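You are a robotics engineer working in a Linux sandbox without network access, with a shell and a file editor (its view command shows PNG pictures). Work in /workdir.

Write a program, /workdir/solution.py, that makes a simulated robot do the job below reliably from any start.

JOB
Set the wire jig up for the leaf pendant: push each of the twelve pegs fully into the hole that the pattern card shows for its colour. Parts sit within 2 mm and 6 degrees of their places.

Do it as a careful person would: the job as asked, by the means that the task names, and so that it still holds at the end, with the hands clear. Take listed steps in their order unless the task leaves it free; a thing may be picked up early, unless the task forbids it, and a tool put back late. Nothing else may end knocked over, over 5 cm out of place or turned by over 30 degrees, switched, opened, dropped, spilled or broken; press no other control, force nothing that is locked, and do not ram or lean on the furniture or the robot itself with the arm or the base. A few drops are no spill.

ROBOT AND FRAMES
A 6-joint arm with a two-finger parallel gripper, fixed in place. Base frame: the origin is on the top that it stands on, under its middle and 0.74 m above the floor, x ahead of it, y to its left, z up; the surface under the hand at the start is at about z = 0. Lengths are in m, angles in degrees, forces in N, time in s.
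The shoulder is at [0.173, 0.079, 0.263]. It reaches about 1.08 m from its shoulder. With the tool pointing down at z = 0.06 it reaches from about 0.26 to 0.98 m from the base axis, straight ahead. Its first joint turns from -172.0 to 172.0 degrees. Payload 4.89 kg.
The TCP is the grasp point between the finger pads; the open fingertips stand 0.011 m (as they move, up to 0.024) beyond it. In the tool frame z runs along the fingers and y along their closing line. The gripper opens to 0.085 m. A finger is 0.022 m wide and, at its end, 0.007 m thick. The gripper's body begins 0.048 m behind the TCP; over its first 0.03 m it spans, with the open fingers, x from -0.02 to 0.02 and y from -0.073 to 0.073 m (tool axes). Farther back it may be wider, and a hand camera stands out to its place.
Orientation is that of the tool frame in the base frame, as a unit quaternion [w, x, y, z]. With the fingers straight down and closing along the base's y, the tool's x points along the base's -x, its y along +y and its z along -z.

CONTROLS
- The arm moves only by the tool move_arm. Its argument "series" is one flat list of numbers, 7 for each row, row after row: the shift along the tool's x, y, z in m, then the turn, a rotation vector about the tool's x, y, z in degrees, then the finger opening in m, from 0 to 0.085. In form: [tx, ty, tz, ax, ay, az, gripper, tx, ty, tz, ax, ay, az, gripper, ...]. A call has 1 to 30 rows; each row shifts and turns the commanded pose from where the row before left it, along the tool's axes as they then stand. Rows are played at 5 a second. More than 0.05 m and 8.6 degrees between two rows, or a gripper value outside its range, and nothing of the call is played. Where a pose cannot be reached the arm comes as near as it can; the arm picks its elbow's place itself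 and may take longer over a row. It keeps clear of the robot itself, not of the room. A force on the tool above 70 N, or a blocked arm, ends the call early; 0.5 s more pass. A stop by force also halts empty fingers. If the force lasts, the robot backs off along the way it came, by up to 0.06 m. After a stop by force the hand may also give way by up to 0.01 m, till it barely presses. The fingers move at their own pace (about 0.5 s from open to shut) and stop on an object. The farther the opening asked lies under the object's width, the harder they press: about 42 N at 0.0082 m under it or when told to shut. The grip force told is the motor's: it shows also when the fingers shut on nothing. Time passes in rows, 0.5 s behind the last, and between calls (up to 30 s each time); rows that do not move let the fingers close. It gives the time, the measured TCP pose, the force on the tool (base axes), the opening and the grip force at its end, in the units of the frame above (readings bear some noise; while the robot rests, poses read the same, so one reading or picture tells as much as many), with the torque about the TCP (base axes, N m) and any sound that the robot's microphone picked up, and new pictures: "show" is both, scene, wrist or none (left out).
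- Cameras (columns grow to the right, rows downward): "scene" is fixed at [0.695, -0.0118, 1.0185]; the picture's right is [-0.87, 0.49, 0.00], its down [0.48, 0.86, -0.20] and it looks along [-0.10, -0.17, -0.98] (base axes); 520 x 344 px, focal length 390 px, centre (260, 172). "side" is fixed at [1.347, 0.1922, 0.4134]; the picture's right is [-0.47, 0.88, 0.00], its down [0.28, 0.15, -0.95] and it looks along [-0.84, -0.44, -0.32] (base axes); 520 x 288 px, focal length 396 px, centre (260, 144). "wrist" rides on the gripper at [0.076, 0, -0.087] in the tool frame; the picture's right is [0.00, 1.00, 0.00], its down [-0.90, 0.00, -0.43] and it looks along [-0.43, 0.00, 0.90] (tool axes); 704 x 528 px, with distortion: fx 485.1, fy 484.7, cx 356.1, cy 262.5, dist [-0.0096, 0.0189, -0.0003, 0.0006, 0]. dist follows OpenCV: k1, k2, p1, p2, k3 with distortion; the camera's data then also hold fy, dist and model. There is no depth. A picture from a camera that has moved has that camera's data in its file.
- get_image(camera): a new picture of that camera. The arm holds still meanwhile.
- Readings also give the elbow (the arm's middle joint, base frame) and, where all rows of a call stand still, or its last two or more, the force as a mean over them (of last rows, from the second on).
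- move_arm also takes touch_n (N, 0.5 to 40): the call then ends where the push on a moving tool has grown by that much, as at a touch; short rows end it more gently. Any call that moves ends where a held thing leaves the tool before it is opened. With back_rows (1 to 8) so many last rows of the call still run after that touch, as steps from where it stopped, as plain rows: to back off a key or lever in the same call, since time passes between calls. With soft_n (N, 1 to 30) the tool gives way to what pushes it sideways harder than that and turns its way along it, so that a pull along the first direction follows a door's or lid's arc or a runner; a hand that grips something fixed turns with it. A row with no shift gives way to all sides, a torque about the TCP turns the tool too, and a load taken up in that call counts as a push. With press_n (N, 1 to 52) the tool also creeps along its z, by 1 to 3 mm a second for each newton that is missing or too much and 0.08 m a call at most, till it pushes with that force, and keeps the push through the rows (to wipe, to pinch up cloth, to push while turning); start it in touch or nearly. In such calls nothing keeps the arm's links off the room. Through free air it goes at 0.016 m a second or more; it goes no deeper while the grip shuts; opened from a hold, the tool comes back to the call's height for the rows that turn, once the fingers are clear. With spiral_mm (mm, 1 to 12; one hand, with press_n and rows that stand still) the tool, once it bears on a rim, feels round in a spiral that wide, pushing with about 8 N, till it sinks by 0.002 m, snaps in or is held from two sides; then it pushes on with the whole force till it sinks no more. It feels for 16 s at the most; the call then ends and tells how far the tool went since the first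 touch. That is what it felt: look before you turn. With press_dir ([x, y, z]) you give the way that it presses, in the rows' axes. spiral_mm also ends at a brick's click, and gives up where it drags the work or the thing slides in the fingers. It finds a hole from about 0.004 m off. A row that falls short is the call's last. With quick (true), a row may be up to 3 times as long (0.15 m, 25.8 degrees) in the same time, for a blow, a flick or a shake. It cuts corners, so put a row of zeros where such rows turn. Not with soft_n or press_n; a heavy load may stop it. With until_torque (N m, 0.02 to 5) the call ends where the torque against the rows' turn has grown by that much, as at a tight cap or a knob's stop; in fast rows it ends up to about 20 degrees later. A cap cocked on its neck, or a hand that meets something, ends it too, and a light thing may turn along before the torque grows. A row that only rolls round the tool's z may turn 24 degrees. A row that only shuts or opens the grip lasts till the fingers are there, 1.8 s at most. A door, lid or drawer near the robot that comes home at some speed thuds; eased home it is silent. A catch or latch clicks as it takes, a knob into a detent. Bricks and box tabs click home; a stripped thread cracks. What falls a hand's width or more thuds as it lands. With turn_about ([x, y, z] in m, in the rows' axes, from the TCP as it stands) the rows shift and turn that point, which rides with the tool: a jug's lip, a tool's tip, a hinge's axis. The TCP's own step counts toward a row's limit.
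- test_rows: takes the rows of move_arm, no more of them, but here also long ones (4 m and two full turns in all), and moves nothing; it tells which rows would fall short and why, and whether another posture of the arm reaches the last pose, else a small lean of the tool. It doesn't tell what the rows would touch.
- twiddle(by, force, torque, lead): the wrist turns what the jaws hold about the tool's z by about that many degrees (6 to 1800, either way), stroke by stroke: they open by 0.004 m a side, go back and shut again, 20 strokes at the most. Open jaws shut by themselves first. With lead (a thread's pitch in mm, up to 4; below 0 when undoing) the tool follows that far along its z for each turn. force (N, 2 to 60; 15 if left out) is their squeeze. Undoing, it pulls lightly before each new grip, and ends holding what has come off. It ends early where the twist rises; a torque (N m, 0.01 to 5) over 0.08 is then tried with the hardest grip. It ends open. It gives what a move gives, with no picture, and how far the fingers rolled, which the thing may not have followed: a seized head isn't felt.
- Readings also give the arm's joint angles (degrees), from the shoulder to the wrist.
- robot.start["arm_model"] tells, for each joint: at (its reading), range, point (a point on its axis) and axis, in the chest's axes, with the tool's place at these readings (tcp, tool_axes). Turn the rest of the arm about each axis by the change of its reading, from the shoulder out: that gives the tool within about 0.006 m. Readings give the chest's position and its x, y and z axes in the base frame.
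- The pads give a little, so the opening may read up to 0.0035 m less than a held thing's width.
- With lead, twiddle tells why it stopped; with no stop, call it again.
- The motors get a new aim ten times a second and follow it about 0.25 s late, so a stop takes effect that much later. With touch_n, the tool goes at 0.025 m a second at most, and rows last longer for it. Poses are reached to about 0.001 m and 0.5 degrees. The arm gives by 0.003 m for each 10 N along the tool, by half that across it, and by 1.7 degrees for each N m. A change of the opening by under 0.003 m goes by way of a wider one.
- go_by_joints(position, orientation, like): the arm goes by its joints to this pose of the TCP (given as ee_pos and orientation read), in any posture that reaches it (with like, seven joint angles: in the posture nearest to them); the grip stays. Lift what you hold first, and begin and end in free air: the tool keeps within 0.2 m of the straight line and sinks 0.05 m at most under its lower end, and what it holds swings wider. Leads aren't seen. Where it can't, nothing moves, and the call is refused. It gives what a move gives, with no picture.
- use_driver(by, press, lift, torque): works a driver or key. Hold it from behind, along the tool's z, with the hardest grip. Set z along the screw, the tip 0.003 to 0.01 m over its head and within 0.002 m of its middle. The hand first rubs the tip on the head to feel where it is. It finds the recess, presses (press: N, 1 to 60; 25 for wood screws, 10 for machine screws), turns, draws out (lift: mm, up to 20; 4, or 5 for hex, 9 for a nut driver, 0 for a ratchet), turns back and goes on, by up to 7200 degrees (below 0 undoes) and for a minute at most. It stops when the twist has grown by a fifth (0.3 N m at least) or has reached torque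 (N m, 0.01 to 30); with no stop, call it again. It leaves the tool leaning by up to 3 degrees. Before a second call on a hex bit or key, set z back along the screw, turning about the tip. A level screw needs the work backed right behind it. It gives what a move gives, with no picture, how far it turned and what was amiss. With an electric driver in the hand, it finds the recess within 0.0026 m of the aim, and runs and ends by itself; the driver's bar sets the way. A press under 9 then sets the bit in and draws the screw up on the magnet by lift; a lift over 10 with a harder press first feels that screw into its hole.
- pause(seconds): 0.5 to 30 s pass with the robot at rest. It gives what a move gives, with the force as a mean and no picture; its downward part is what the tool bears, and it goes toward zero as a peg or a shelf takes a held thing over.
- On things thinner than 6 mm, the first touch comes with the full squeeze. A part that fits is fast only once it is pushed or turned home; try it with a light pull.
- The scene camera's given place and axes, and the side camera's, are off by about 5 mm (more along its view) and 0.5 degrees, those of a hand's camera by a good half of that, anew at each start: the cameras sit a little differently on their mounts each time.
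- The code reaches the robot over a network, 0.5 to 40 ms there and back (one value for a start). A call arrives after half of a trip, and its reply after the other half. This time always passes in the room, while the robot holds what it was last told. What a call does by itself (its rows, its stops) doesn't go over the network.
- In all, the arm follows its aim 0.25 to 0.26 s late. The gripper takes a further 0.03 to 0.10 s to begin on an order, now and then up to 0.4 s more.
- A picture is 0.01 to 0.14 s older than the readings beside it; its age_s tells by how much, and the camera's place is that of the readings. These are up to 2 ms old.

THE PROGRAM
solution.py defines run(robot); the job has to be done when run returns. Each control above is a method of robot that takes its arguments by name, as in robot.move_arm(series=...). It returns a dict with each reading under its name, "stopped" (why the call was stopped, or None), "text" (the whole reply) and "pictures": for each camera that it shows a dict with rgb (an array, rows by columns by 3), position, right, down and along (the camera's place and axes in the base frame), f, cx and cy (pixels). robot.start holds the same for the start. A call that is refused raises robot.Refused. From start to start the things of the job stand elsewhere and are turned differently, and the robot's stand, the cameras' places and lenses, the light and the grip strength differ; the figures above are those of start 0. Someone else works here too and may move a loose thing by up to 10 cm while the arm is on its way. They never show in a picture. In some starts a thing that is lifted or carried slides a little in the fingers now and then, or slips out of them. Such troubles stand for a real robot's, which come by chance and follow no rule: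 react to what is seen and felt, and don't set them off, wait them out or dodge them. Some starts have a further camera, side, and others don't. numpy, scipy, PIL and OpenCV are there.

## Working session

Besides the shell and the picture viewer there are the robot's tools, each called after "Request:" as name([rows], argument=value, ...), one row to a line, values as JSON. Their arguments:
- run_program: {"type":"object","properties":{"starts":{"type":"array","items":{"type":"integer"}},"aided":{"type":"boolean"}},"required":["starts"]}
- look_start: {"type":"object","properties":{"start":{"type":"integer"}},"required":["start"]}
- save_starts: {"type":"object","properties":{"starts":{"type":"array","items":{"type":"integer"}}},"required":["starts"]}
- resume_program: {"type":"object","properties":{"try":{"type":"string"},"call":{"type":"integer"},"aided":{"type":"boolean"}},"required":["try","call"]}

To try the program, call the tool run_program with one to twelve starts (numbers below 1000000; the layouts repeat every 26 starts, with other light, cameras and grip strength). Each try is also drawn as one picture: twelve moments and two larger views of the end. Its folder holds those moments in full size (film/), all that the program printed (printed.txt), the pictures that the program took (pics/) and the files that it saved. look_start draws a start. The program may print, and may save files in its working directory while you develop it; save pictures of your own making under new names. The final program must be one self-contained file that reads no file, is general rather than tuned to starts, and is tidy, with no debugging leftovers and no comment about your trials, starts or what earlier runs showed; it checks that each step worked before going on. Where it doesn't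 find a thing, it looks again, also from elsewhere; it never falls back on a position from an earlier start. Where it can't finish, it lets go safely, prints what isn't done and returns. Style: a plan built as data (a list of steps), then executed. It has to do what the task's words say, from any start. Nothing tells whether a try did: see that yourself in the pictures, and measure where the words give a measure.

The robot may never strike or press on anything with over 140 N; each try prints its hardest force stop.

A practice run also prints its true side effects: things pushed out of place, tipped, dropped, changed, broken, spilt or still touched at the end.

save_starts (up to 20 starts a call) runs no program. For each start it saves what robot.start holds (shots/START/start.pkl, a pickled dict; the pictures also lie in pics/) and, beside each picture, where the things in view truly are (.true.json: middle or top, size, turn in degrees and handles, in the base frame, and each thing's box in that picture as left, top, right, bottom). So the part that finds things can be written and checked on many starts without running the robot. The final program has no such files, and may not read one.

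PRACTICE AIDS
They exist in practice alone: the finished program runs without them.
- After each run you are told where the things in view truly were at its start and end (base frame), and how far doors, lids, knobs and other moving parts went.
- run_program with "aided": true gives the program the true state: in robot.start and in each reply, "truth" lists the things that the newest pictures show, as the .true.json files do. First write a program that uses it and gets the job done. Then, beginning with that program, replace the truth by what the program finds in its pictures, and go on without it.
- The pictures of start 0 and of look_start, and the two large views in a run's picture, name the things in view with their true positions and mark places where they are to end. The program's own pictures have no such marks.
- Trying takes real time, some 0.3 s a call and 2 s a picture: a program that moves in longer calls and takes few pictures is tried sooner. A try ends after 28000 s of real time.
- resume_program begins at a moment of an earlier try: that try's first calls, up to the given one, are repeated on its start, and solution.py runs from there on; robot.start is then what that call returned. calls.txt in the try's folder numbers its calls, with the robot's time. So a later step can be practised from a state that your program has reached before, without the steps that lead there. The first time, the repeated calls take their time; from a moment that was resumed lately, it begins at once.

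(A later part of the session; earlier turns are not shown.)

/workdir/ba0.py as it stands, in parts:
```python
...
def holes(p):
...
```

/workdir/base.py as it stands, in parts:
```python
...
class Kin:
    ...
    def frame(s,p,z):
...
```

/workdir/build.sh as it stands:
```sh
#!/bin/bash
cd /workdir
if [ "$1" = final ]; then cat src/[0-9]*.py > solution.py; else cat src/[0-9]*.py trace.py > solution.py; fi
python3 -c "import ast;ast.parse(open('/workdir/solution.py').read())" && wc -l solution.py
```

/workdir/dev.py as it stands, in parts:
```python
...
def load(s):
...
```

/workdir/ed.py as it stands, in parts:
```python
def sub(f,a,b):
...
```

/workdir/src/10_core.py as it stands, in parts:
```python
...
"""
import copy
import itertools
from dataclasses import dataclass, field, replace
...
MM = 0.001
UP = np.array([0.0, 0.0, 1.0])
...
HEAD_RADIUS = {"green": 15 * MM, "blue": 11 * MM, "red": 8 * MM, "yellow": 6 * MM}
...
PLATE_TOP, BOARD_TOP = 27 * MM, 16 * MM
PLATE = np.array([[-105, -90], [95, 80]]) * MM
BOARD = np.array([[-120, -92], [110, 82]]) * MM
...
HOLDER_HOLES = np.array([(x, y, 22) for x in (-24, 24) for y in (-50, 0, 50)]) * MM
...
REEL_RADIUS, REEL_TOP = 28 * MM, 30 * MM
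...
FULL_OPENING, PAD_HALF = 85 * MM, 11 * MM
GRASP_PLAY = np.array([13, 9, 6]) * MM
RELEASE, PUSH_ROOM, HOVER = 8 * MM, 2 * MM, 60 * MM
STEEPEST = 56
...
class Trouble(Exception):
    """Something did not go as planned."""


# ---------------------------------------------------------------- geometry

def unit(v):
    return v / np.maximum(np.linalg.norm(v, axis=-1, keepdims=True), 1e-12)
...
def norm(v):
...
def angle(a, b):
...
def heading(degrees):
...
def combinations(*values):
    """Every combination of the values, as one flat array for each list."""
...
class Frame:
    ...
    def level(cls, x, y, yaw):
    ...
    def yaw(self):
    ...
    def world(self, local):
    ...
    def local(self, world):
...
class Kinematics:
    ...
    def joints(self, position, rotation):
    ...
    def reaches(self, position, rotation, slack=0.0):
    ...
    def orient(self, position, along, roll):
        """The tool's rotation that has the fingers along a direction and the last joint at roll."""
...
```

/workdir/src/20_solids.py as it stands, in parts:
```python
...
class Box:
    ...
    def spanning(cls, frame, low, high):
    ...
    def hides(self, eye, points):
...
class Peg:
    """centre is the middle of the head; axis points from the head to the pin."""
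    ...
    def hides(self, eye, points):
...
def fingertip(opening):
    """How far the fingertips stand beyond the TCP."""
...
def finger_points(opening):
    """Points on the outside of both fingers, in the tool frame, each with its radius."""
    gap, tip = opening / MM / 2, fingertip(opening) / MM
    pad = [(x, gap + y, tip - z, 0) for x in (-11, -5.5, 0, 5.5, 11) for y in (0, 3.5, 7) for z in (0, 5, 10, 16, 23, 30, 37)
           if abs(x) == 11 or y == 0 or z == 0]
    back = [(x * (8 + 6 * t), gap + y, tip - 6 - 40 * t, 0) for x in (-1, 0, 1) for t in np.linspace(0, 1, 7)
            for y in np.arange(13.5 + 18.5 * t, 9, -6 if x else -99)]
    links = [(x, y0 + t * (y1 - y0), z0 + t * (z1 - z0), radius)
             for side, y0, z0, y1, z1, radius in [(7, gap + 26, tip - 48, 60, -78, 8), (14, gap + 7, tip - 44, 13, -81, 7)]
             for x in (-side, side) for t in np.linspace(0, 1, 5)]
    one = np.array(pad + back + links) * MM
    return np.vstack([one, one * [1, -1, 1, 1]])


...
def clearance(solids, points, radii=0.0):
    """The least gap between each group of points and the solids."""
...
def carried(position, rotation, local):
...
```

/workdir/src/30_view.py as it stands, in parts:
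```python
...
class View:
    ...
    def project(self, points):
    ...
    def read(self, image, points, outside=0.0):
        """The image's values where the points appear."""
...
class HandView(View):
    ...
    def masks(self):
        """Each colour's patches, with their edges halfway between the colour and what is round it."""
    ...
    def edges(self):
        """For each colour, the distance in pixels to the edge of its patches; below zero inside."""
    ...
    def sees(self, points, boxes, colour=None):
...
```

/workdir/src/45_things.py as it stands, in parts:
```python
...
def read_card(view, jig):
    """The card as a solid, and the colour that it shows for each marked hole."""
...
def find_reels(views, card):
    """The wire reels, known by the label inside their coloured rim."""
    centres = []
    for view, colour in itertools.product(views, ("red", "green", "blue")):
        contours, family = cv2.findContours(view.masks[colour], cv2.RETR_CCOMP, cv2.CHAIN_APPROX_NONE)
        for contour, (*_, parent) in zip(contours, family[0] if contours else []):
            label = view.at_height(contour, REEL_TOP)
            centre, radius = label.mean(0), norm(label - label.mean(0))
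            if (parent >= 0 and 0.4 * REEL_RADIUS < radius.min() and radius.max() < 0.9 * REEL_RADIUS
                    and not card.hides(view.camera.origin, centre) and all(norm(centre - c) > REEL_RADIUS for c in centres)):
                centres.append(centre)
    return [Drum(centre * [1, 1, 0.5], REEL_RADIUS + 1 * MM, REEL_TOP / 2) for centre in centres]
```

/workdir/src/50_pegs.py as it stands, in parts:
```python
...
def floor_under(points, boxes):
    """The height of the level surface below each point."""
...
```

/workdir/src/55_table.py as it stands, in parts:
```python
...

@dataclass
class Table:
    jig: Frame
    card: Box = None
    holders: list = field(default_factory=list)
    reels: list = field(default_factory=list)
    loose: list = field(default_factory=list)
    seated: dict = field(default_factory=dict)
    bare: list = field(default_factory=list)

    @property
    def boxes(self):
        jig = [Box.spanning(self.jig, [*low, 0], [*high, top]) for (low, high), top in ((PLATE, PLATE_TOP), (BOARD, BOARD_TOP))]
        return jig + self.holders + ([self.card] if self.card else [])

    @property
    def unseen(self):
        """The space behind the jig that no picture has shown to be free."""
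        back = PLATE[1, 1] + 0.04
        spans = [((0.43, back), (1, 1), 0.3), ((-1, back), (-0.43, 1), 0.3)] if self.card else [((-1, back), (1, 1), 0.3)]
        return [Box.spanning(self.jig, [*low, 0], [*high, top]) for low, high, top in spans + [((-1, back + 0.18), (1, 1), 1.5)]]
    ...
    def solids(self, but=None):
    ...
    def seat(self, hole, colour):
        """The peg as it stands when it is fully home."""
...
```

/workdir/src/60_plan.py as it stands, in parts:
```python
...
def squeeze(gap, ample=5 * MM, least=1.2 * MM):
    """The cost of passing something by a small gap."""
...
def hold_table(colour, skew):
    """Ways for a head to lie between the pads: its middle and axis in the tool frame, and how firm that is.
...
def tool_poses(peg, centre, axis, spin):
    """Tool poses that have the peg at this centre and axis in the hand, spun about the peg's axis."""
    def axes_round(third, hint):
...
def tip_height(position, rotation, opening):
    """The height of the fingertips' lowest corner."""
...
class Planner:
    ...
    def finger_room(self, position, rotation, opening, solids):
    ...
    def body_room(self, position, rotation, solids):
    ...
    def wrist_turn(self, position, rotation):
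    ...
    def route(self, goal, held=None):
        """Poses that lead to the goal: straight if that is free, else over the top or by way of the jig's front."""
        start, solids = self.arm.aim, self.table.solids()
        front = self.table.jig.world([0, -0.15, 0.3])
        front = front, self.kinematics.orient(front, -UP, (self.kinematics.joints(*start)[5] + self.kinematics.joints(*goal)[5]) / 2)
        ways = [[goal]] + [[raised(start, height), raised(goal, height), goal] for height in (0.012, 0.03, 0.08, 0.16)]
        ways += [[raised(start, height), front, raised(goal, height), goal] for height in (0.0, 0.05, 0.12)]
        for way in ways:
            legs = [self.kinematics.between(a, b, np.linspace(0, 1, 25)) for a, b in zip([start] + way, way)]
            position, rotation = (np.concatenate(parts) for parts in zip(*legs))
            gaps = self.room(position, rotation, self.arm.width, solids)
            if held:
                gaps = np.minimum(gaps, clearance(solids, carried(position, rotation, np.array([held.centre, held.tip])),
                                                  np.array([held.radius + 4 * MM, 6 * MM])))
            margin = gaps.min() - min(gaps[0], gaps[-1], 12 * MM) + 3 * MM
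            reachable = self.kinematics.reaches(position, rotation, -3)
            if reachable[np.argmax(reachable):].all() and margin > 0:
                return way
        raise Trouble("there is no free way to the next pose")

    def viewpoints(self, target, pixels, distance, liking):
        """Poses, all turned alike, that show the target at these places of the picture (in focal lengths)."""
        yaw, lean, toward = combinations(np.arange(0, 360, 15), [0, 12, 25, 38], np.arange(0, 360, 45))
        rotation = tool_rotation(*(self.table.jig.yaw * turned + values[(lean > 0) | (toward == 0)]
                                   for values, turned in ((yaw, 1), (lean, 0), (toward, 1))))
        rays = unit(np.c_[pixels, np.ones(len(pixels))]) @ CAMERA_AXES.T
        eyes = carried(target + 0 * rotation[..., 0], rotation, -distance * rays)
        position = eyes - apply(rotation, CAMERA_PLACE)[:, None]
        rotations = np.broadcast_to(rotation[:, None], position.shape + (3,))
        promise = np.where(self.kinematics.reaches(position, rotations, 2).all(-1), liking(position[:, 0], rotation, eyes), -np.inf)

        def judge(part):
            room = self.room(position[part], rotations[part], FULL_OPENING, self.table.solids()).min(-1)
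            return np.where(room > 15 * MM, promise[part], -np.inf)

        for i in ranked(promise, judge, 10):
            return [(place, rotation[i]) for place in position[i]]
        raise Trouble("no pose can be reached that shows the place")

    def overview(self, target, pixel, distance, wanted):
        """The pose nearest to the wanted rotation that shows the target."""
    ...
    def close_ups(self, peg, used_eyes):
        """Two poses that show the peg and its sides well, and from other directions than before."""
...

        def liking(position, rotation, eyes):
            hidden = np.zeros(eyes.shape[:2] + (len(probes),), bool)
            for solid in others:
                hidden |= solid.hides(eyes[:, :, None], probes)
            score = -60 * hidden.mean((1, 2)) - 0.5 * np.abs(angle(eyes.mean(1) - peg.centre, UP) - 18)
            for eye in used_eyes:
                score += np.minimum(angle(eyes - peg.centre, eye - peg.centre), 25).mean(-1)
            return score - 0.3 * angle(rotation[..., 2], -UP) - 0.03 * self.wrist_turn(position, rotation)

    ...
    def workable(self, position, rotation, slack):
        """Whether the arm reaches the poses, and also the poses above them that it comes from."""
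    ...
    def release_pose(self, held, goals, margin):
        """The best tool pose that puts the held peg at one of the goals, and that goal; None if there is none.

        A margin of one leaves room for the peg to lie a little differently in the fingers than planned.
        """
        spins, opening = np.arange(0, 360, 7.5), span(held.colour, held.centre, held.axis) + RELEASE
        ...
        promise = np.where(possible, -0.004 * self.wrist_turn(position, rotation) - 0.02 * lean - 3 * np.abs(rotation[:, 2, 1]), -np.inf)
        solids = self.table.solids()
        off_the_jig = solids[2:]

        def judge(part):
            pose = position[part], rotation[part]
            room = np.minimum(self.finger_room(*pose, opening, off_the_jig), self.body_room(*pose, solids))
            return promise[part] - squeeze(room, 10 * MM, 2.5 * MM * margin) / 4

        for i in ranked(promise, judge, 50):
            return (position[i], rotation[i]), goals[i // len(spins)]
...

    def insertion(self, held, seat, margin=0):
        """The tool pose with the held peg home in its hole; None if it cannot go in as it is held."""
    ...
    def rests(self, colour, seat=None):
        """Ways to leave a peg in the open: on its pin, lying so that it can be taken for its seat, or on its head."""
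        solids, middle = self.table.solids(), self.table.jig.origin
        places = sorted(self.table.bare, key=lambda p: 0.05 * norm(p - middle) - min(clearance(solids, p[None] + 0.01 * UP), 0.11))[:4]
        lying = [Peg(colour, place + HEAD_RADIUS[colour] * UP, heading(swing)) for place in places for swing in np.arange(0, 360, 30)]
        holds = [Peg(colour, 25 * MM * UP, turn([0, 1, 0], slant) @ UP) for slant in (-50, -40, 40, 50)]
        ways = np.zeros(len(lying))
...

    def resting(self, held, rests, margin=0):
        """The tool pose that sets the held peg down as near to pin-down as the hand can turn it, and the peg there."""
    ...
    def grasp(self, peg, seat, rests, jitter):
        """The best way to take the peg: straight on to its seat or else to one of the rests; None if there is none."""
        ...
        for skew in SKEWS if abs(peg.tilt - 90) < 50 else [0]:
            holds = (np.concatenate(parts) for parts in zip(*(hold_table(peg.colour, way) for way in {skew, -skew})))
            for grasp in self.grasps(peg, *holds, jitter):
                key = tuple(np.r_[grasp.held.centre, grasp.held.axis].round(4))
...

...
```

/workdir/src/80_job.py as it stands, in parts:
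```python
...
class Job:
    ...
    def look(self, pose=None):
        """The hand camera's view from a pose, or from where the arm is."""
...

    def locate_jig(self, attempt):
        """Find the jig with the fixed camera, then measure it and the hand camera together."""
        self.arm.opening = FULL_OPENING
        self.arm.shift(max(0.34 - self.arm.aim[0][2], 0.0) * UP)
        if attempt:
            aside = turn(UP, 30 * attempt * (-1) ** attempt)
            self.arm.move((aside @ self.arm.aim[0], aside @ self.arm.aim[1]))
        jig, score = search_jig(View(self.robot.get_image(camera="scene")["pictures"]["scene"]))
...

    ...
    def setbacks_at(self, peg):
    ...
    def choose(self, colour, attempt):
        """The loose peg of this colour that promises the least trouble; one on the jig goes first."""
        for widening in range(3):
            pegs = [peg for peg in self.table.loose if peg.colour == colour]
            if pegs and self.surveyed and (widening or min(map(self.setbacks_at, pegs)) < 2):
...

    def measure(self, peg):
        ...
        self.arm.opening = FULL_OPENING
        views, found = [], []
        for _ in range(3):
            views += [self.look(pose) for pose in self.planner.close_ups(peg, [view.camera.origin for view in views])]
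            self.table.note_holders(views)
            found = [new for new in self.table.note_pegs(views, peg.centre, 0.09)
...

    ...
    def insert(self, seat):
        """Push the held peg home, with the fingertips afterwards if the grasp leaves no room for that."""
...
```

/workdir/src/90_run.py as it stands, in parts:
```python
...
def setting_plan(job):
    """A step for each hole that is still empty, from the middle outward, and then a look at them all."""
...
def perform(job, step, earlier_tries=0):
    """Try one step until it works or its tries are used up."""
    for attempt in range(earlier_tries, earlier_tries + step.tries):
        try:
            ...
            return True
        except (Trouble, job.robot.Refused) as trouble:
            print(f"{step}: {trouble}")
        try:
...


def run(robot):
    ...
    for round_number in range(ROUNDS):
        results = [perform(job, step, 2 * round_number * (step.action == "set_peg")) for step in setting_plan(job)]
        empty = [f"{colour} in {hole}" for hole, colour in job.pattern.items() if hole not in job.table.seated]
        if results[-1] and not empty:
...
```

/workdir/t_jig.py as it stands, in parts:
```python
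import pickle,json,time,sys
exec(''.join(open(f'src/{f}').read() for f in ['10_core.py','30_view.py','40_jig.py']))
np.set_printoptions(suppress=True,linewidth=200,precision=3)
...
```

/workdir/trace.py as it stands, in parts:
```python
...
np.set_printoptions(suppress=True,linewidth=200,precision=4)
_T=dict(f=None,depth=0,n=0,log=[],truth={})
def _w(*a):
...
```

View /workdir/start0/pics/000_scene.png

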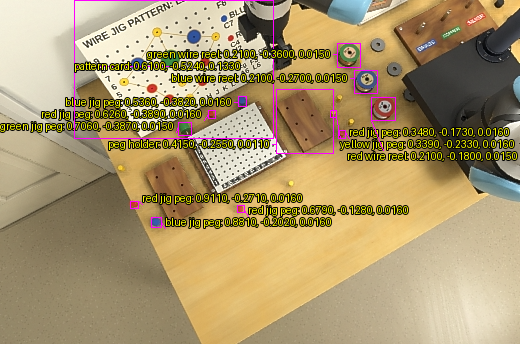

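```bash
cd /workdir && python3 - <<'E'
import json,glob,collections
c=collections.Counter()
for f in glob.glob('shots/*/pics/*.true.json'):
    d=json.load(open(f))
    for x in (d if isinstance(d,list) else d.get('things',[])): c[x['name']]+=1
print(c)
d=json.load(open('shots/0/pics/000_scene.true.json'))
print(type(d), d.keys() if isinstance(d,dict) else '')
if isinstance(d,dict):
    for k,v in d.items():
        if k!='things': print(k,str(v)[:1500])
E
python3 tr.py 012_start15 'pin-down' | head -90
```

```text
Counter({'yellow jig peg': 444, 'red jig peg': 384, 'blue jig peg': 192, 'green jig peg': 96, 'peg holder': 72, 'red wire reel': 45, 'blue wire reel': 45, 'green wire reel': 27, 'pattern card': 27, 'felt washer': 18})
<class 'dict'> dict_keys(['time_s', 'things'])
time_s 0.0
set_peg 0 H2 red
 = <red [124.3 451.4 8. ] ax[-0.16 0.99 0. ] m0.25 s2.0>
  #97 t221 rows7 {pic} [152.4 518.2 118.7] w84.8 F [0.4, -0.3, -0.2] 
  #98 t223 rows6 {pic} [114.3 379.5 119.5] w84.8 F [-0.3, -0.1, -0.3] 
  note_pegs = [<red [124.2 451.5 8. ] ax[-0.15 0.99 0. ] m0.17 s2.0>]
 = <red [124.2 451.5 8. ] ax[-0.15 0.99 0. ] m0.17 s2.0>
 grasp = <grasp lean 0 open 29 direct False at [124.2 451.5 28.5] <red [0. 0. 20.5] ax[1. 0. 0.]>>
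  #99 t226 rows11 {pic} [122.7 451.3 89.5] w28.8 F [-0.2, -1.4, 0.2] 
  refit = <red [123.7 451.2 8. ] ax[-0.15 0.99 0. ] m0.13 s1.0>
  #100 t230 rows18 {pic, 'touch_n': 5} [123. 451.1 28.7] w28.8 F [0.4, -0.2, -0.1] 
  refit = <red [123.7 451.5 8. ] ax[-0.15 0.99 0. ] m0.30 s1.0>
  #101 t232 rows2 [123. 451.1 28.7] w15.8 F [0.4, -0.4, 1.7] 
  #102 t233 rows4 [123. 451. 89.3] w15.8 F [-0.3, -0.2, 1.1] 
 set_down 
  #103 t234 rows5 [80.7 604.3 89.6] w15.8 F [-0.5, -0.4, 0.0] 
  #104 t237 rows6 {'touch_n': 3} [80.5 603.7 44.1] w15.8 F [0.0, -0.6, -0.2] 
  #105 t240 rows15 {'touch_n': 3} [80.7 603.9 28.8] w15.8 F [0.2, -0.5, 1.2] TOUCH13 
  #106 t241 rows2 [80.7 604. 28.7] w23.4 F [-0.3, 0.1, 0.7] 
  #107 t242 rows4 [80.5 603.5 88.3] w23.4 F [1.1, 0.0, -0.2] 
 = <red [81. 604.4 8. ] ax[-0.5 0.87 0. ]>
  #108 t244 rows4 {pic} [147.4 632.5 118.8] w85.1 F [-0.6, 0.0, -0.3] 
  #109 t245 rows6 {pic} [22.5 558.7 118.6] w85.1 F [0.4, -0.6, -0.2] 
  note_pegs = [<blue [55.8 554.2 21. ] UPRIGHT m0.27 s2.0> <red [83. 605.3 8. ] ax[-0.49 0.87 0. ] m0.33 s2.0>]
 = <red [83. 605.3 8. ] ax[-0.49 0.87 0. ] m0.33 s2.0>
 grasp = <grasp lean 0 open 29 direct False at [83. 605.3 28.5] <red [0. 0. 20.5] ax[1. 0. 0.]>>
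  #110 t248 rows5 {pic} [82. 604.6 89. ] w28.7 F [-0.5, 0.8, -0.3] 
  refit = <red [82.9 605.3 8. ] ax[-0.49 0.87 0. ] m0.16 s1.0>
  #111 t252 rows18 {pic, 'touch_n': 5} [83.4 605. 27.1] w28.7 F [-0.6, 0.3, 0.9] 
  refit = <red [82.9 605.3 8. ] ax[-0.49 0.87 0. ] m0.27 s1.0>
  #112 t253 rows3 {pic, 'touch_n': 5} [81.9 605.6 28.9] w28.7 F [0.4, -0.9, 0.2] 
  refit = <red [82.8 605.4 8. ] ax[-0.49 0.87 0. ] m0.22 s1.0>
  #113 t254 rows2 [81.9 605.6 28.8] w15.9 F [0.0, 0.1, 1.1] 
  #114 t255 rows4 [81. 605.4 89.4] w15.9 F [-0.8, -0.6, -0.6] 
 set_down 
  #115 t256 rows2 [80.1 603.5 88.3] w15.9 F [0.9, -0.4, 1.1] 
  #116 t259 rows6 {'touch_n': 3} [80.3 603.1 43.1] w15.9 F [0.2, 0.7, 0.4] 
  #117 t262 rows16 {'touch_n': 3} [80.5 603.6 28.6] w15.9 F [-0.3, 0.0, 0.3] TOUCH12 
  #118 t263 rows2 [80.5 603.6 28.6] w23.6 F [-0.3, 0.4, -0.4] 
  #119 t264 rows4 [80.2 602.7 88.3] w23.6 F [-0.2, -0.1, 1.4] 
 = <red [81. 604.4 8. ] ax[-0.5 0.87 0. ]>
  #120 t266 rows4 {pic} [148.5 632.5 117.6] w85.5 F [0.6, 0.6, 0.6] 
  #121 t267 rows6 {pic} [24.7 559.3 117.9] w85.5 F [0.2, 0.0, 0.4] 
  note_pegs = [<blue [55.7 554.3 21. ] UPRIGHT m0.26 s2.0> <red [83.4 604.4 8. ] ax[-0.51 0.86 0. ] m0.33 s2.0>]
 = <red [83.4 604.4 8. ] ax[-0.51 0.86 0. ] m0.33 s2.0>
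 grasp = <grasp lean 0 open 29 direct False at [83.4 604.4 28.5] <red [0. 0. 20.5] ax[1. 0. 0.]>>
  #122 t270 rows5 {pic} [83.4 603.7 88.4] w29.6 F [-0.5, 0.5, -0.6] 
  refit = <red [83.4 604.3 8. ] ax[-0.51 0.86 0. ] m0.15 s1.0>
  #123 t274 rows18 {pic, 'touch_n': 5} [82.8 605.5 29.3] w29.6 F [-0.4, -1.0, -0.9] 
  refit = <red [83.2 604.4 8. ] ax[-0.51 0.86 0. ] m0.31 s1.0>
  #124 t275 rows3 {pic, 'touch_n': 5} [82.6 604.7 29.5] w29.6 F [0.3, -0.5, 0.0] 
  refit = <red [83.3 604.3 8. ] ax[-0.51 0.86 0. ] m0.22 s1.0>
  #125 t276 rows2 [82.3 604.6 28.6] w15.5 F [-0.7, 0.0, -0.4] 
  #126 t277 rows4 [82.1 605.5 87.5] w15.5 F [0.4, 0.3, 0.0] 
 set_down 
  #127 t278 rows2 [81.7 604.3 89.5] w15.5 F [-0.2, 0.8, -0.6] 
  #128 t281 rows6 {'touch_n': 3} [81.5 604.9 44.9] w15.5 F [-0.5, 0.1, 0.0] 
  #129 t284 rows15 {'touch_n': 3} [81.3 604.7 27.8] w15.5 F [0.3, 0.1, 0.4] TOUCH14 
  #130 t285 rows2 [81.3 604.7 27.8] w23.6 F [-0.5, -0.8, -0.5] 
  #131 t287 rows4 [81.7 603.6 87.9] w23.6 F [0.7, -0.9, -0.1] 
 = <red [81. 604.4 8. ] ax[-0.5 0.87 0. ]>
  #132 t288 rows4 {pic} [149.7 631.7 118.3] w84.8 F [0.5, -0.5, -0.2] 
  #133 t290 rows6 {pic} [22.5 559.4 118.6] w84.8 F [-0.1, 0.2, 0.6] 
  note_pegs = [<blue [55.9 554.3 21. ] UPRIGHT m0.28 s2.0> <red [80.8 603.7 8. ] ax[-0.48 0.88 0. ] m0.33 s2.0>]
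 = <red [80.8 603.7 8. ] ax[-0.48 0.88 0. ] m0.33 s2.0>
 grasp = <grasp lean 0 open 29 direct False at [80.8 603.7 28.5] <red [0. 0. 20.5] ax[1. 0. 0.]>>
  #134 t292 rows4 {pic} [80.2 603.6 88.6] w29.4 F [0.7, 0.3, 0.7] 
  refit = <red [80.6 603.7 8. ] ax[-0.48 0.88 0. ] m0.13 s1.0>
  #135 t296 rows17 {pic, 'touch_n': 5} [80.5 603.1 28.9] w29.4 F [-0.2, 0.1, 0.1] 
  refit = <red [80.4 603.7 8. ] ax[-0.48 0.88 0. ] m0.29 s1.0>
  #136 t297 rows3 {pic, 'touch_n': 5} [79.3 604.7 28.5] w29.4 F [0.4, -0.3, -0.7] 
  refit = <red [80.4 603.7 8. ] ax[-0.48 0.88 0. ] m0.23 s1.0>
  #137 t298 rows3 {pic, 'touch_n': 5} [80.2 604.5 28.3] w29.4 F [0.3, -0.7, 0.2] 
  #138 t299 rows2 [80.2 604.5 28.3] w15.7 F [-0.5, 0.0, -0.2] 
  #139 t300 rows4 [81.1 603.7 87.3] w15.7 F [0.2, 0.0, -1.0] 
 set_down 
  #140 t301 rows2 [81.1 603.8 87.2] w15.7 F [-0.1, 0.0, -0.3] 
  #141 t304 rows6 {'touch_n': 3} [80.8 604. 43.3] w15.7 F [-0.1, -0.4, 0.4] 
  #142 t307 rows15 {'touch_n': 3} [80.9 604.1 27.6] w15.7 F [-1.3, -1.3, 0.1] TOUCH12 
  #143 t308 rows2 [80.9 604.1 27.5] w23.9 F [0.1, -0.3, 0.1] 
  #144 t309 rows4 [80.3 605. 87.8] w23.9 F [-0.9, 0.6, 0.1] 
 = <red [81. 604.4 8. ] ax[-0.5 0.87 0. ]>
 TROUBLE the red peg cannot be turned pin-down
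recover 
 #145 t310 rows3 [80.2 604.7 110.4] w23.9 F [-0.3, 0.4, -0.2] 
```

```bash
cd /workdir && cp -r src src_bak1 && cat ed.py; awk 'length>120{print FILENAME":"FNR": "length}' src/*.py | wc -l; awk 'length>120{print FILENAME":"FNR": "$0}' src/*.py; which black autopep8 yapf flake8 pyflakes ruff pylint; grep -n "seen_from\|placed_by" *.py src/*.py | grep -v '^solution'
```

```text
def sub(f,a,b):
    f='/workdir/src/'+f; s=open(f).read(); assert s.count(a)==1,(f,s.count(a),a); open(f,'w').write(s.replace(a,b))
36
src/20_solids.py:98:     pad = [(x, gap + y, tip - z, 0) for x in (-11, -5.5, 0, 5.5, 11) for y in (0, 3.5, 7) for z in (0, 5, 10, 16, 23, 30, 37)
src/20_solids.py:103:              for side, y0, z0, y1, z1, radius in [(7, gap + 26, tip - 48, 60, -78, 8), (14, gap + 7, tip - 44, 13, -81, 7)]
src/30_view.py:94:             masks[colour] = cv2.erode(rough, np.ones((5, 5))) | (cv2.dilate(rough, np.ones((3, 3))) & (strength > halfway))
src/40_jig.py:72:         return np.concatenate([(view.project(holes[found]) - seen).ravel() for view, found, seen in pairs] + [50 * x[3:]])
src/45_things.py:85:             fit = least_squares(lambda x: (Frame.level(*x).world(HOLDER_HOLES[found]) - spots[nearest[i, found]]).ravel(),
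src/45_things.py:100:                     and not card.hides(view.camera.origin, centre) and all(norm(centre - c) > REEL_RADIUS for c in centres)):
src/50_pegs.py:149:             unexplained = any(clearance([peg for peg in pegs if peg.colour == colour], sight) > 2 * MM for sight in sights)
src/55_table.py:17:         jig = [Box.spanning(self.jig, [*low, 0], [*high, top]) for (low, high), top in ((PLATE, PLATE_TOP), (BOARD, BOARD_TOP))]
src/55_table.py:24:         spans = [((0.43, back), (1, 1), 0.3), ((-1, back), (-0.43, 1), 0.3)] if self.card else [((-1, back), (1, 1), 0.3)]
src/55_table.py:25:         return [Box.spanning(self.jig, [*low, 0], [*high, top]) for low, high, top in spans + [((-1, back + 0.18), (1, 1), 1.5)]]
src/55_table.py:58:             lost = [view.sees(point, self.boxes, peg.colour) & (view.read(view.edges[peg.colour], point) > 3) for view in views]
src/55_table.py:67:         places = self.jig.world(np.stack(combinations(np.arange(-0.15, 0.16, 0.05), np.arange(-0.27, -0.14, 0.04), [0]), -1))
src/55_table.py:69:         plain = sum(view.read(view.uncovered * (np.abs(view.saturation - view.optics.table) < 0.1), rings) for view in views)
src/60_plan.py:70:     outside, inside = axes_round(peg.axis, np.cos(t) * level + np.sin(t) * rising), axes_round(axis, np.array([1e-4, 1, 0]))
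src/60_plan.py:77:     corners = [(x, y * (opening / 2 + 7 * MM), fingertip(opening - GRASP_PLAY[0])) for x in (-PAD_HALF, PAD_HALF) for y in (-1, 1)]
src/60_plan.py:116:         return np.minimum(self.finger_room(position, rotation, opening, solids), self.body_room(position, rotation, solids))
src/60_plan.py:125:         front = front, self.kinematics.orient(front, -UP, (self.kinematics.joints(*start)[5] + self.kinematics.joints(*goal)[5]) / 2)
src/60_plan.py:133:                 gaps = np.minimum(gaps, clearance(solids, carried(position, rotation, np.array([held.centre, held.tip])),
src/60_plan.py:150:         promise = np.where(self.kinematics.reaches(position, rotations, 2).all(-1), liking(position[:, 0], rotation, eyes), -np.inf)
src/60_plan.py:162:         return self.viewpoints(target, [pixel], distance, lambda _, rotation, __: np.sum(rotation * wanted, axis=(1, 2)))[0]
src/60_plan.py:182:         return self.kinematics.reaches(position, rotation, slack) & self.kinematics.reaches(position + HOVER * UP, rotation, slack)
src/60_plan.py:190:         position, rotation = (np.concatenate(parts) for parts in zip(*(tool_poses(goal, held.centre, held.axis, spins) for goal in goals)))
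src/60_plan.py:192:         possible = (lean < STEEPEST + 6 * (1 - margin)) & (tip_height(position, rotation, opening) > (2 * margin - 4) * MM)
src/60_plan.py:194:         promise = np.where(possible, -0.004 * self.wrist_turn(position, rotation) - 0.02 * lean - 3 * np.abs(rotation[:, 2, 1]), -np.inf)
src/60_plan.py:215:         places = sorted(self.table.bare, key=lambda p: 0.05 * norm(p - middle) - min(clearance(solids, p[None] + 0.01 * UP), 0.11))[:4]
src/60_plan.py:216:         lying = [Peg(colour, place + HEAD_RADIUS[colour] * UP, heading(swing)) for place in places for swing in np.arange(0, 360, 30)]
src/60_plan.py:243:                 if key not in tried and (self.insertion(grasp.held, seat, 1) if grasp.direct else self.resting(grasp.held, rests, 1)):
src/60_plan.py:261:         hold, position, rotation, lean, low = (a[(lean < STEEPEST) & (low > 0.7 * MM)] for a in (hold, position, rotation, lean, low))
src/60_plan.py:262:         promise = merit[hold] - 0.03 * lean - 1.4 * squeeze(low, 3 * MM, 0) - 0.003 * self.wrist_turn(position, rotation)
src/60_plan.py:263:         promise = np.where(self.workable(position, rotation, 2), promise - jitter * np.random.random(len(hold)), -np.inf)
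src/80_job.py:63:         card, pattern = read_card(self.look(self.overview(place, (0, -0.16), 0.43 + 0.015 * attempt, lean=25)), self.table.jig)
src/80_job.py:74:         views = [self.look(self.overview([u * spread, min(v, v * spread), 0], (0, -0.19), 0.38, yaw)) for u, v in places]
src/80_job.py:89:                 return min(pegs, key=lambda peg: 2 * self.setbacks_at(peg) + 2 * peg.misfit + (20 < peg.tilt < 170) + (peg.support < 1.5)
src/80_job.py:249:                 views = views[-2:] * (closer > 1) + [self.look(pose) for pose in self.planner.close_ups(seat, [v.camera.origin for v in views])]
src/80_job.py:252:             if seen.support > 0.6 * len(views) and seen.misfit < 0.5 and norm(seen.centre - seat.centre) < tolerance and not upside_down:
src/80_job.py:285:         views = [self.look(self.overview([0, 0, PLATE_TOP], (side, -0.17), 0.26 + 0.02 * attempt)) for side in (-0.25, 0.25)]
t_mc.py:31:        h=g and p.seen_from(Frame(*g.pose))
t_plan.py:18:            g=pl.grasp(p,tb.seat(hole,p.colour));h=p.seen_from(Frame(*g.pose))
trace.py:46:            v=HandView(pics['wrist'],0,j.optics);c=j.held.placed_by(v.tool);mid=c.centre+5.5*MM*c.axis
src/20_solids.py:83:    def seen_from(self, frame):
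src/20_solids.py:86:    def placed_by(self, frame):which: no black in (/usr/local/sbin:/usr/local/bin:/usr/sbin:/usr/bin:/sbin:/bin)
which: no autopep8 in (/usr/local/sbin:/usr/local/bin:/usr/sbin:/usr/bin:/sbin:/bin)
which: no yapf in (/usr/local/sbin:/usr/local/bin:/usr/sbin:/usr/bin:/sbin:/bin)
which: no flake8 in (/usr/local/sbin:/usr/local/bin:/usr/sbin:/usr/bin:/sbin:/bin)
which: no pyflakes in (/usr/local/sbin:/usr/local/bin:/usr/sbin:/usr/bin:/sbin:/bin)
which: no ruff in (/usr/local/sbin:/usr/local/bin:/usr/sbin:/usr/bin:/sbin:/bin)
which: no pylint in (/usr/local/sbin:/usr/local/bin:/usr/sbin:/usr/bin:/sbin:/bin)
```

```bash
cd /workdir && cat > /tmp/e1.py <<'E'
import sys; sys.path.insert(0,'/workdir')
from ed import sub
# ---- solids
sub('20_solids.py','''
    def seen_from(self, frame):
        return replace(self, centre=frame.local(self.centre), axis=self.axis @ frame.axes)

    def placed_by(self, frame):
        return replace(self, centre=frame.world(self.centre), axis=frame.axes @ self.axis)
''','')
sub('20_solids.py','''    pad = [(x, gap + y, tip - z, 0) for x in (-11, -5.5, 0, 5.5, 11) for y in (0, 3.5, 7) for z in (0, 5, 10, 16, 23, 30, 37)
           if abs(x) == 11 or y == 0 or z == 0]
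''','''    pad = [(x, gap + y, tip - z, 0) for x in (-11, -5.5, 0, 5.5, 11) for y in (0, 3.5, 7)
           for z in (0, 5, 10, 16, 23, 30, 37) if abs(x) == 11 or y == 0 or z == 0]
''')
sub('20_solids.py','''    links = [(x, y0 + t * (y1 - y0), z0 + t * (z1 - z0), radius)
             for side, y0, z0, y1, z1, radius in [(7, gap + 26, tip - 48, 60, -78, 8), (14, gap + 7, tip - 44, 13, -81, 7)]
             for x in (-side, side) for t in np.linspace(0, 1, 5)]
''','''    bars = [(7, gap + 26, tip - 48, 60, -78, 8), (14, gap + 7, tip - 44, 13, -81, 7)]
    links = [(x, y0 + t * (y1 - y0), z0 + t * (z1 - z0), radius)
             for side, y0, z0, y1, z1, radius in bars for x in (-side, side) for t in np.linspace(0, 1, 5)]
''')
# ---- view
sub('30_view.py','''            masks[colour] = cv2.erode(rough, np.ones((5, 5))) | (cv2.dilate(rough, np.ones((3, 3))) & (strength > halfway))
''','''            core, fringe = cv2.erode(rough, np.ones((5, 5))), cv2.dilate(rough, np.ones((3, 3)))
            masks[colour] = core | (fringe & (strength > halfway))
''')
# ---- jig
sub('40_jig.py','''        return np.concatenate([(view.project(holes[found]) - seen).ravel() for view, found, seen in pairs] + [50 * x[3:]])
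''','''        misses = [(view.project(holes[found]) - seen).ravel() for view, found, seen in pairs]
        return np.concatenate(misses + [50 * x[3:]])
''')
# ---- things
sub('45_things.py','''            fit = least_squares(lambda x: (Frame.level(*x).world(HOLDER_HOLES[found]) - spots[nearest[i, found]]).ravel(),
                                [*origins[i, :2], yaw[i]])
''','''            model, shown = HOLDER_HOLES[found], spots[nearest[i, found]]
            fit = least_squares(lambda x: (Frame.level(*x).world(model) - shown).ravel(), [*origins[i, :2], yaw[i]])
''')
sub('45_things.py','''            if (parent >= 0 and 0.4 * REEL_RADIUS < radius.min() and radius.max() < 0.9 * REEL_RADIUS
                    and not card.hides(view.camera.origin, centre) and all(norm(centre - c) > REEL_RADIUS for c in centres)):
                centres.append(centre)
''','''            fits = parent >= 0 and 0.4 * REEL_RADIUS < radius.min() and radius.max() < 0.9 * REEL_RADIUS
            new = all(norm(centre - other) > REEL_RADIUS for other in centres)
            if fits and new and not card.hides(view.camera.origin, centre):
                centres.append(centre)
''')
# ---- pegs
sub('50_pegs.py','''            unexplained = any(clearance([peg for peg in pegs if peg.colour == colour], sight) > 2 * MM for sight in sights)
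''','''            alike = [peg for peg in pegs if peg.colour == colour]
            unexplained = any(clearance(alike, sight) > 2 * MM for sight in sights)
''')
# ---- table
sub('55_table.py','''        jig = [Box.spanning(self.jig, [*low, 0], [*high, top]) for (low, high), top in ((PLATE, PLATE_TOP), (BOARD, BOARD_TOP))]
        return jig + self.holders + ([self.card] if self.card else [])
''','''        jig = [self.block(*PLATE, PLATE_TOP), self.block(*BOARD, BOARD_TOP)]
        return jig + self.holders + ([self.card] if self.card else [])
''')
sub('55_table.py','''    @property
    def boxes(self):
''','''    def block(self, low, high, top):
        return Box.spanning(self.jig, [*low, 0], [*high, top])

    @property
    def boxes(self):
''')
sub('55_table.py','''        spans = [((0.43, back), (1, 1), 0.3), ((-1, back), (-0.43, 1), 0.3)] if self.card else [((-1, back), (1, 1), 0.3)]
        return [Box.spanning(self.jig, [*low, 0], [*high, top]) for low, high, top in spans + [((-1, back + 0.18), (1, 1), 1.5)]]
''','''        spans = [(0.43, 1), (-1, -0.43)] if self.card else [(-1, 1)]
        near = [self.block((left, back), (right, 1), 0.3) for left, right in spans]
        return near + [self.block((-1, back + 0.18), (1, 1), 1.5)]
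''')
sub('55_table.py','''            lost = [view.sees(point, self.boxes, peg.colour) & (view.read(view.edges[peg.colour], point) > 3) for view in views]
''','''            lost = [view.sees(point, self.boxes, peg.colour) & (view.read(view.edges[peg.colour], point) > 3)
                    for view in views]
''')
sub('55_table.py','''        places = self.jig.world(np.stack(combinations(np.arange(-0.15, 0.16, 0.05), np.arange(-0.27, -0.14, 0.04), [0]), -1))
''','''        grid = combinations(np.arange(-0.15, 0.16, 0.05), np.arange(-0.27, -0.14, 0.04), [0])
        places = self.jig.world(np.stack(grid, -1))
''')
sub('55_table.py','''        plain = sum(view.read(view.uncovered * (np.abs(view.saturation - view.optics.table) < 0.1), rings) for view in views)
''','''        plain = sum(view.read(view.uncovered * (np.abs(view.saturation - view.optics.table) < 0.1), rings)
                    for view in views)
''')
# ---- plan
sub('60_plan.py','''    outside, inside = axes_round(peg.axis, np.cos(t) * level + np.sin(t) * rising), axes_round(axis, np.array([1e-4, 1, 0]))
''','''    outside = axes_round(peg.axis, np.cos(t) * level + np.sin(t) * rising)
    inside = axes_round(axis, np.array([1e-4, 1, 0]))
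''')
sub('60_plan.py','''    corners = [(x, y * (opening / 2 + 7 * MM), fingertip(opening - GRASP_PLAY[0])) for x in (-PAD_HALF, PAD_HALF) for y in (-1, 1)]
''','''    side, tip = opening / 2 + 7 * MM, fingertip(opening - GRASP_PLAY[0])
    corners = [(x, y, tip) for x in (-PAD_HALF, PAD_HALF) for y in (-side, side)]
''')
sub('60_plan.py','''        return np.minimum(self.finger_room(position, rotation, opening, solids), self.body_room(position, rotation, solids))
''','''        fingers = self.finger_room(position, rotation, opening, solids)
        return np.minimum(fingers, self.body_room(position, rotation, solids))
''')
sub('60_plan.py','''        front = self.table.jig.world([0, -0.15, 0.3])
        front = front, self.kinematics.orient(front, -UP, (self.kinematics.joints(*start)[5] + self.kinematics.joints(*goal)[5]) / 2)
''','''        place = self.table.jig.world([0, -0.15, 0.3])
        roll = (self.kinematics.joints(*start)[5] + self.kinematics.joints(*goal)[5]) / 2
        front = place, self.kinematics.orient(place, -UP, roll)
''')
sub('60_plan.py','''                gaps = np.minimum(gaps, clearance(solids, carried(position, rotation, np.array([held.centre, held.tip])),
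                                                  np.array([held.radius + 4 * MM, 6 * MM])))
''','''                ends = carried(position, rotation, np.array([held.centre, held.tip]))
                gaps = np.minimum(gaps, clearance(solids, ends, np.array([held.radius + 4 * MM, 6 * MM])))
''')
sub('60_plan.py','''        promise = np.where(self.kinematics.reaches(position, rotations, 2).all(-1), liking(position[:, 0], rotation, eyes), -np.inf)
''','''        reachable = self.kinematics.reaches(position, rotations, 2).all(-1)
        promise = np.where(reachable, liking(position[:, 0], rotation, eyes), -np.inf)
''')
sub('60_plan.py','''        return self.viewpoints(target, [pixel], distance, lambda _, rotation, __: np.sum(rotation * wanted, axis=(1, 2)))[0]
''','''        def liking(position, rotation, eyes):
            return np.sum(rotation * wanted, axis=(1, 2))

        return self.viewpoints(target, [pixel], distance, liking)[0]
''')
sub('60_plan.py','''        return self.kinematics.reaches(position, rotation, slack) & self.kinematics.reaches(position + HOVER * UP, rotation, slack)
''','''        above = self.kinematics.reaches(position + HOVER * UP, rotation, slack)
        return above & self.kinematics.reaches(position, rotation, slack)
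''')
sub('60_plan.py','''        position, rotation = (np.concatenate(parts) for parts in zip(*(tool_poses(goal, held.centre, held.axis, spins) for goal in goals)))
        lean = angle(rotation[..., 2], -UP)
        possible = (lean < STEEPEST + 6 * (1 - margin)) & (tip_height(position, rotation, opening) > (2 * margin - 4) * MM)
        possible &= self.workable(position, rotation, 3 * margin)
        promise = np.where(possible, -0.004 * self.wrist_turn(position, rotation) - 0.02 * lean - 3 * np.abs(rotation[:, 2, 1]), -np.inf)
''','''        position, rotation = joined(tool_poses(goal, held.centre, held.axis, spins) for goal in goals)
        lean, low = angle(rotation[..., 2], -UP), tip_height(position, rotation, opening)
        possible = (lean < STEEPEST + 6 * (1 - margin)) & (low > (2 * margin - 4) * MM)
        possible &= self.workable(position, rotation, 3 * margin)
        cost = 0.004 * self.wrist_turn(position, rotation) + 0.02 * lean + 3 * np.abs(rotation[:, 2, 1])
        promise = np.where(possible, -cost, -np.inf)
''')
sub('60_plan.py','''            position, rotation = (np.concatenate(parts) for parts in zip(*legs))
''','''            position, rotation = joined(legs)
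''')
sub('60_plan.py','''            holds = (np.concatenate(parts) for parts in zip(*(hold_table(peg.colour, way) for way in {skew, -skew})))
''','''            holds = joined(hold_table(peg.colour, way) for way in {skew, -skew})
''')
sub('10_core.py','''@dataclass
class Frame:''','''def joined(groups):
    """Groups of arrays joined into one group."""
    return [np.concatenate(parts) for parts in zip(*groups)]


@dataclass
class Frame:''')
sub('60_plan.py','''        solids, middle = self.table.solids(), self.table.jig.origin
        places = sorted(self.table.bare, key=lambda p: 0.05 * norm(p - middle) - min(clearance(solids, p[None] + 0.01 * UP), 0.11))[:4]
        lying = [Peg(colour, place + HEAD_RADIUS[colour] * UP, heading(swing)) for place in places for swing in np.arange(0, 360, 30)]
''','''        solids = self.table.solids()

        def drawback(place):
            return 0.05 * norm(place - self.table.jig.origin) - min(clearance(solids, place[None] + 0.01 * UP), 0.11)

        places = sorted(self.table.bare, key=drawback)[:4]
        lying = [Peg(colour, place + HEAD_RADIUS[colour] * UP, axis)
                 for place in places for axis in heading(np.arange(0, 360, 30))]
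''')
sub('60_plan.py','''                if key not in tried and (self.insertion(grasp.held, seat, 1) if grasp.direct else self.resting(grasp.held, rests, 1)):
                    return grasp
                tried.add(key)
''','''                if key in tried:
                    continue
                if self.insertion(grasp.held, seat, 1) if grasp.direct else self.resting(grasp.held, rests, 1):
                    return grasp
                tried.add(key)
''')
sub('60_plan.py','''        hold, position, rotation, lean, low = (a[(lean < STEEPEST) & (low > 0.7 * MM)] for a in (hold, position, rotation, lean, low))
        promise = merit[hold] - 0.03 * lean - 1.4 * squeeze(low, 3 * MM, 0) - 0.003 * self.wrist_turn(position, rotation)
        promise = np.where(self.workable(position, rotation, 2), promise - jitter * np.random.random(len(hold)), -np.inf)
''','''        possible = (lean < STEEPEST) & (low > 0.7 * MM)
        hold, position, rotation, lean, low = (a[possible] for a in (hold, position, rotation, lean, low))
        cost = 0.03 * lean + 1.4 * squeeze(low, 3 * MM, 0) + 0.003 * self.wrist_turn(position, rotation)
        cost += jitter * np.random.random(len(hold))
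        promise = np.where(self.workable(position, rotation, 2), merit[hold] - cost, -np.inf)
''')
# ---- job
sub('80_job.py','''        card, pattern = read_card(self.look(self.overview(place, (0, -0.16), 0.43 + 0.015 * attempt, lean=25)), self.table.jig)
        self.table.card = card
''','''        view = self.look(self.overview(place, (0, -0.16), 0.43 + 0.015 * attempt, lean=25))
        self.table.card, pattern = read_card(view, self.table.jig)
''')
sub('80_job.py','''        views = [self.look(self.overview([u * spread, min(v, v * spread), 0], (0, -0.19), 0.38, yaw)) for u, v in places]
''','''        views = []
        for u, v in places:
            with contextlib.suppress(OutOfReach):
                views.append(self.look(self.overview([u * spread, min(v, v * spread), 0], (0, -0.19), 0.38, yaw)))
        if not views:
            raise Trouble("no view of the table can be reached")
''')
sub('10_core.py','import copy\n','import contextlib\nimport copy\n')
sub('10_core.py','''    """Something did not go as planned."""
''','''    """Something did not go as planned."""


class OutOfReach(Trouble):
    """No pose or no way was found; nothing has moved."""
''')
sub('60_plan.py','raise Trouble("there is no free way','raise OutOfReach("there is no free way')
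sub('60_plan.py','raise Trouble("no pose can be reached','raise OutOfReach("no pose can be reached')
sub('80_job.py','''        for widening in range(3):
            pegs''','''        def drawback(peg):
            on_jig = floor_under(peg.centre, self.table.boxes) == PLATE_TOP
            return 2 * (self.setbacks_at(peg) + peg.misfit - on_jig) + (20 < peg.tilt < 170) + (peg.support < 1.5)

        for widening in range(3):
            pegs''')
sub('80_job.py','''                return min(pegs, key=lambda peg: 2 * self.setbacks_at(peg) + 2 * peg.misfit + (20 < peg.tilt < 170) + (peg.support < 1.5)
                           - 2 * (floor_under(peg.centre, self.table.boxes) == PLATE_TOP))
''','''                return min(pegs, key=drawback)
''')
sub('80_job.py','''                self.arm.opening = FULL_OPENING
                views = views[-2:] * (closer > 1) + [self.look(pose) for pose in self.planner.close_ups(seat, [v.camera.origin for v in views])]
''','''                views = (views if closer > 1 else []) + self.close_ups(seat, views)
''')
sub('80_job.py','''            if seen.support > 0.6 * len(views) and seen.misfit < 0.5 and norm(seen.centre - seat.centre) < tolerance and not upside_down:
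''','''            clear = seen.support > 0.6 * len(views) and seen.misfit < 0.5
            if clear and norm(seen.centre - seat.centre) < tolerance and not upside_down:
''')
sub('80_job.py','''        self.arm.opening = FULL_OPENING
        views, found = [], []
        for _ in range(3):
            views += [self.look(pose) for pose in self.planner.close_ups(peg, [view.camera.origin for view in views])]
''','''        views, found = [], []
        for _ in range(3):
            views += self.close_ups(peg, views)
''')
sub('80_job.py','''    def locate_jig(self, attempt):''','''    def close_ups(self, peg, earlier):
        """Two near views of a peg, from other directions than the earlier views."""
        self.arm.opening = FULL_OPENING
        return [self.look(pose) for pose in self.planner.close_ups(peg, [view.camera.origin for view in earlier])]

    def locate_jig(self, attempt):''')
sub('80_job.py','''        views = [self.look(self.overview([0, 0, PLATE_TOP], (side, -0.17), 0.26 + 0.02 * attempt)) for side in (-0.25, 0.25)]
''','''        views = [self.look(self.overview([0, 0, PLATE_TOP], (side, -0.17), 0.26 + 0.02 * attempt))
                 for side in (-0.25, 0.25)]
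''')
E
python3 /tmp/e1.py && python3 - <<'E'
s=open('/workdir/trace.py').read()
s=s.replace("_T=dict(","Peg.seen_from=lambda s,f: replace(s,centre=f.local(s.centre),axis=s.axis@f.axes)\nPeg.placed_by=lambda s,f: replace(s,centre=f.world(s.centre),axis=f.axes@s.axis)\n_T=dict(",1)
open('/workdir/trace.py','w').write(s)
E
./build.sh && awk 'length>120{print FILENAME":"FNR": "$0}' src/*.py; python3 - <<'E'
import ast,re,collections
s=''.join(open(f).read() for f in sorted(__import__('glob').glob('/workdir/src/[0-9]*.py')))
t=ast.parse(s)
names=set()
for n in ast.walk(t):
    if isinstance(n,(ast.FunctionDef,ast.ClassDef)): names.add(n.name)
    if isinstance(n,ast.Name) and isinstance(n.ctx,ast.Store): names.add(n.id)
    if isinstance(n,ast.alias): names.add((n.asname or n.name))
print([n for n in names if len(re.findall(r'\b'+re.escape(n)+r'\b',s))<2])
E
head -40 t_mc.py
```

```text
1725 solution.py
['__str__']
exec(open('dev.py').read())
class Rb: pass
PAT=dict(F6='green',C7='blue',J7='blue',C4='red',J4='red',D2='red',H2='red',F9='yellow',F3='yellow',F1='yellow',A6='yellow',L6='yellow')
def setup(name):
    R=Run(name);r=Rb();r.start=R.L['start'];arm=Arm(r);S=[R.view(n) for n in range(9,15)]
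    tb=Table(R.jig,R.boxes[-1]);tb.note_holders(S);tb.reels=find_reels(S,tb.card);tb.note_bare_places(S)
    return tb,Planner(arm,tb)
def surface(p):
    a=unit(np.cross(p.axis,UP));t=np.radians(np.arange(0,360,30))[:,None]
    ring=np.cos(t)*a+np.sin(t)*UP
    return np.vstack([p.centre+l*MM*p.axis+p.radius*ring for l in(-10,-5,0,5,10)]+[p.centre+l*MM*p.axis+PIN_RADIUS*ring for l in (15,21)])
if __name__=='__main__':
  rng=np.random.default_rng(int(sys.argv[1]));out=[]
  for name in sys.argv[2:]:
    tb,pl=setup(name)
    for k in range(14):
        hole=rng.choice(list(PAT));colour=PAT[hole];order=sorted(PAT,key=lambda h:norm(GRID[HOLE_NAMES.index(h)]))
        tb.seated={h:tb.seat(h,PAT[h]) for h in order[:order.index(hole)]};tb.loose=[]
        def mk(xy,ax):
            return Peg(colour,xy+(floor_under(xy,tb.boxes)+HEAD_RADIUS[colour])*UP,ax)
        while True:
            xy=tb.jig.world([rng.normal()*0.13,rng.normal()*0.08,0]);ax=heading(rng.uniform(0,360));p=mk(xy,ax)
            if clearance(tb.solids(),surface(p))>-0.2*MM: break
        way=heading(rng.uniform(0,360))
        for i in range(60):
            q=mk(xy+i*MM*way,ax)
            if clearance(tb.solids(),surface(q))<-0.2*MM or q.centre[2]>p.centre[2]+1e-3: break
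            p=q
        tb.loose=[p];seat=tb.seat(hole,colour);t0=time.time()
        g=pl.grasp(p,seat,pl.rests(colour,seat),0);dt=time.time()-t0
        h=g and p.seen_from(Frame(*g.pose))
        sk=g and round(np.degrees(np.arcsin(abs(h.axis[1])-1e-9)))
        out.append((name,hole,p,sk,dt))
        if not g: print(name,hole,colour,(tb.jig.local(p.centre)*1000).round(),(p.axis@tb.jig.axes).round(2),'NONE',round(dt,1),'gaps',[(type(s).__name__,round(float(clearance([s],surface(p)))*1000)) for s in tb.solids(p) if clearance([s],surface(p))<0.02],flush=True)
  print(len(out),[(o[3],round(o[4])) for o in out if o[3]!=0])
```

```bash
cd /workdir && cat > /tmp/e2.py <<'E'
import sys; sys.path.insert(0,'/workdir')
from ed import sub
sub('90_run.py','''    """Try one step until it works or its tries are used up."""
    for attempt''','''    """Try one step until it works or its tries are used up. A fit that breaks down counts as trouble too."""
    faults = (Trouble, job.robot.Refused, ValueError, cv2.error)
    for attempt''')
sub('90_run.py','''        except (Trouble, job.robot.Refused) as trouble:
            print(f"{step}''','''        except faults as trouble:
            print(f"{step}''')
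sub('90_run.py','''        except (Trouble, job.robot.Refused) as trouble:
            print(f"getting''','''        except faults as trouble:
            print(f"getting''')
sub('90_run.py','''        results = [perform(job, step, 2 * round_number * (step.action == "set_peg")) for step in setting_plan(job)]
''','''        results = [perform(job, step, 2 * round_number * (step.action == "set_peg")) for step in setting_plan(job)]
''')
E
python3 /tmp/e2.py && ./build.sh
```

```text
1726 solution.py
```

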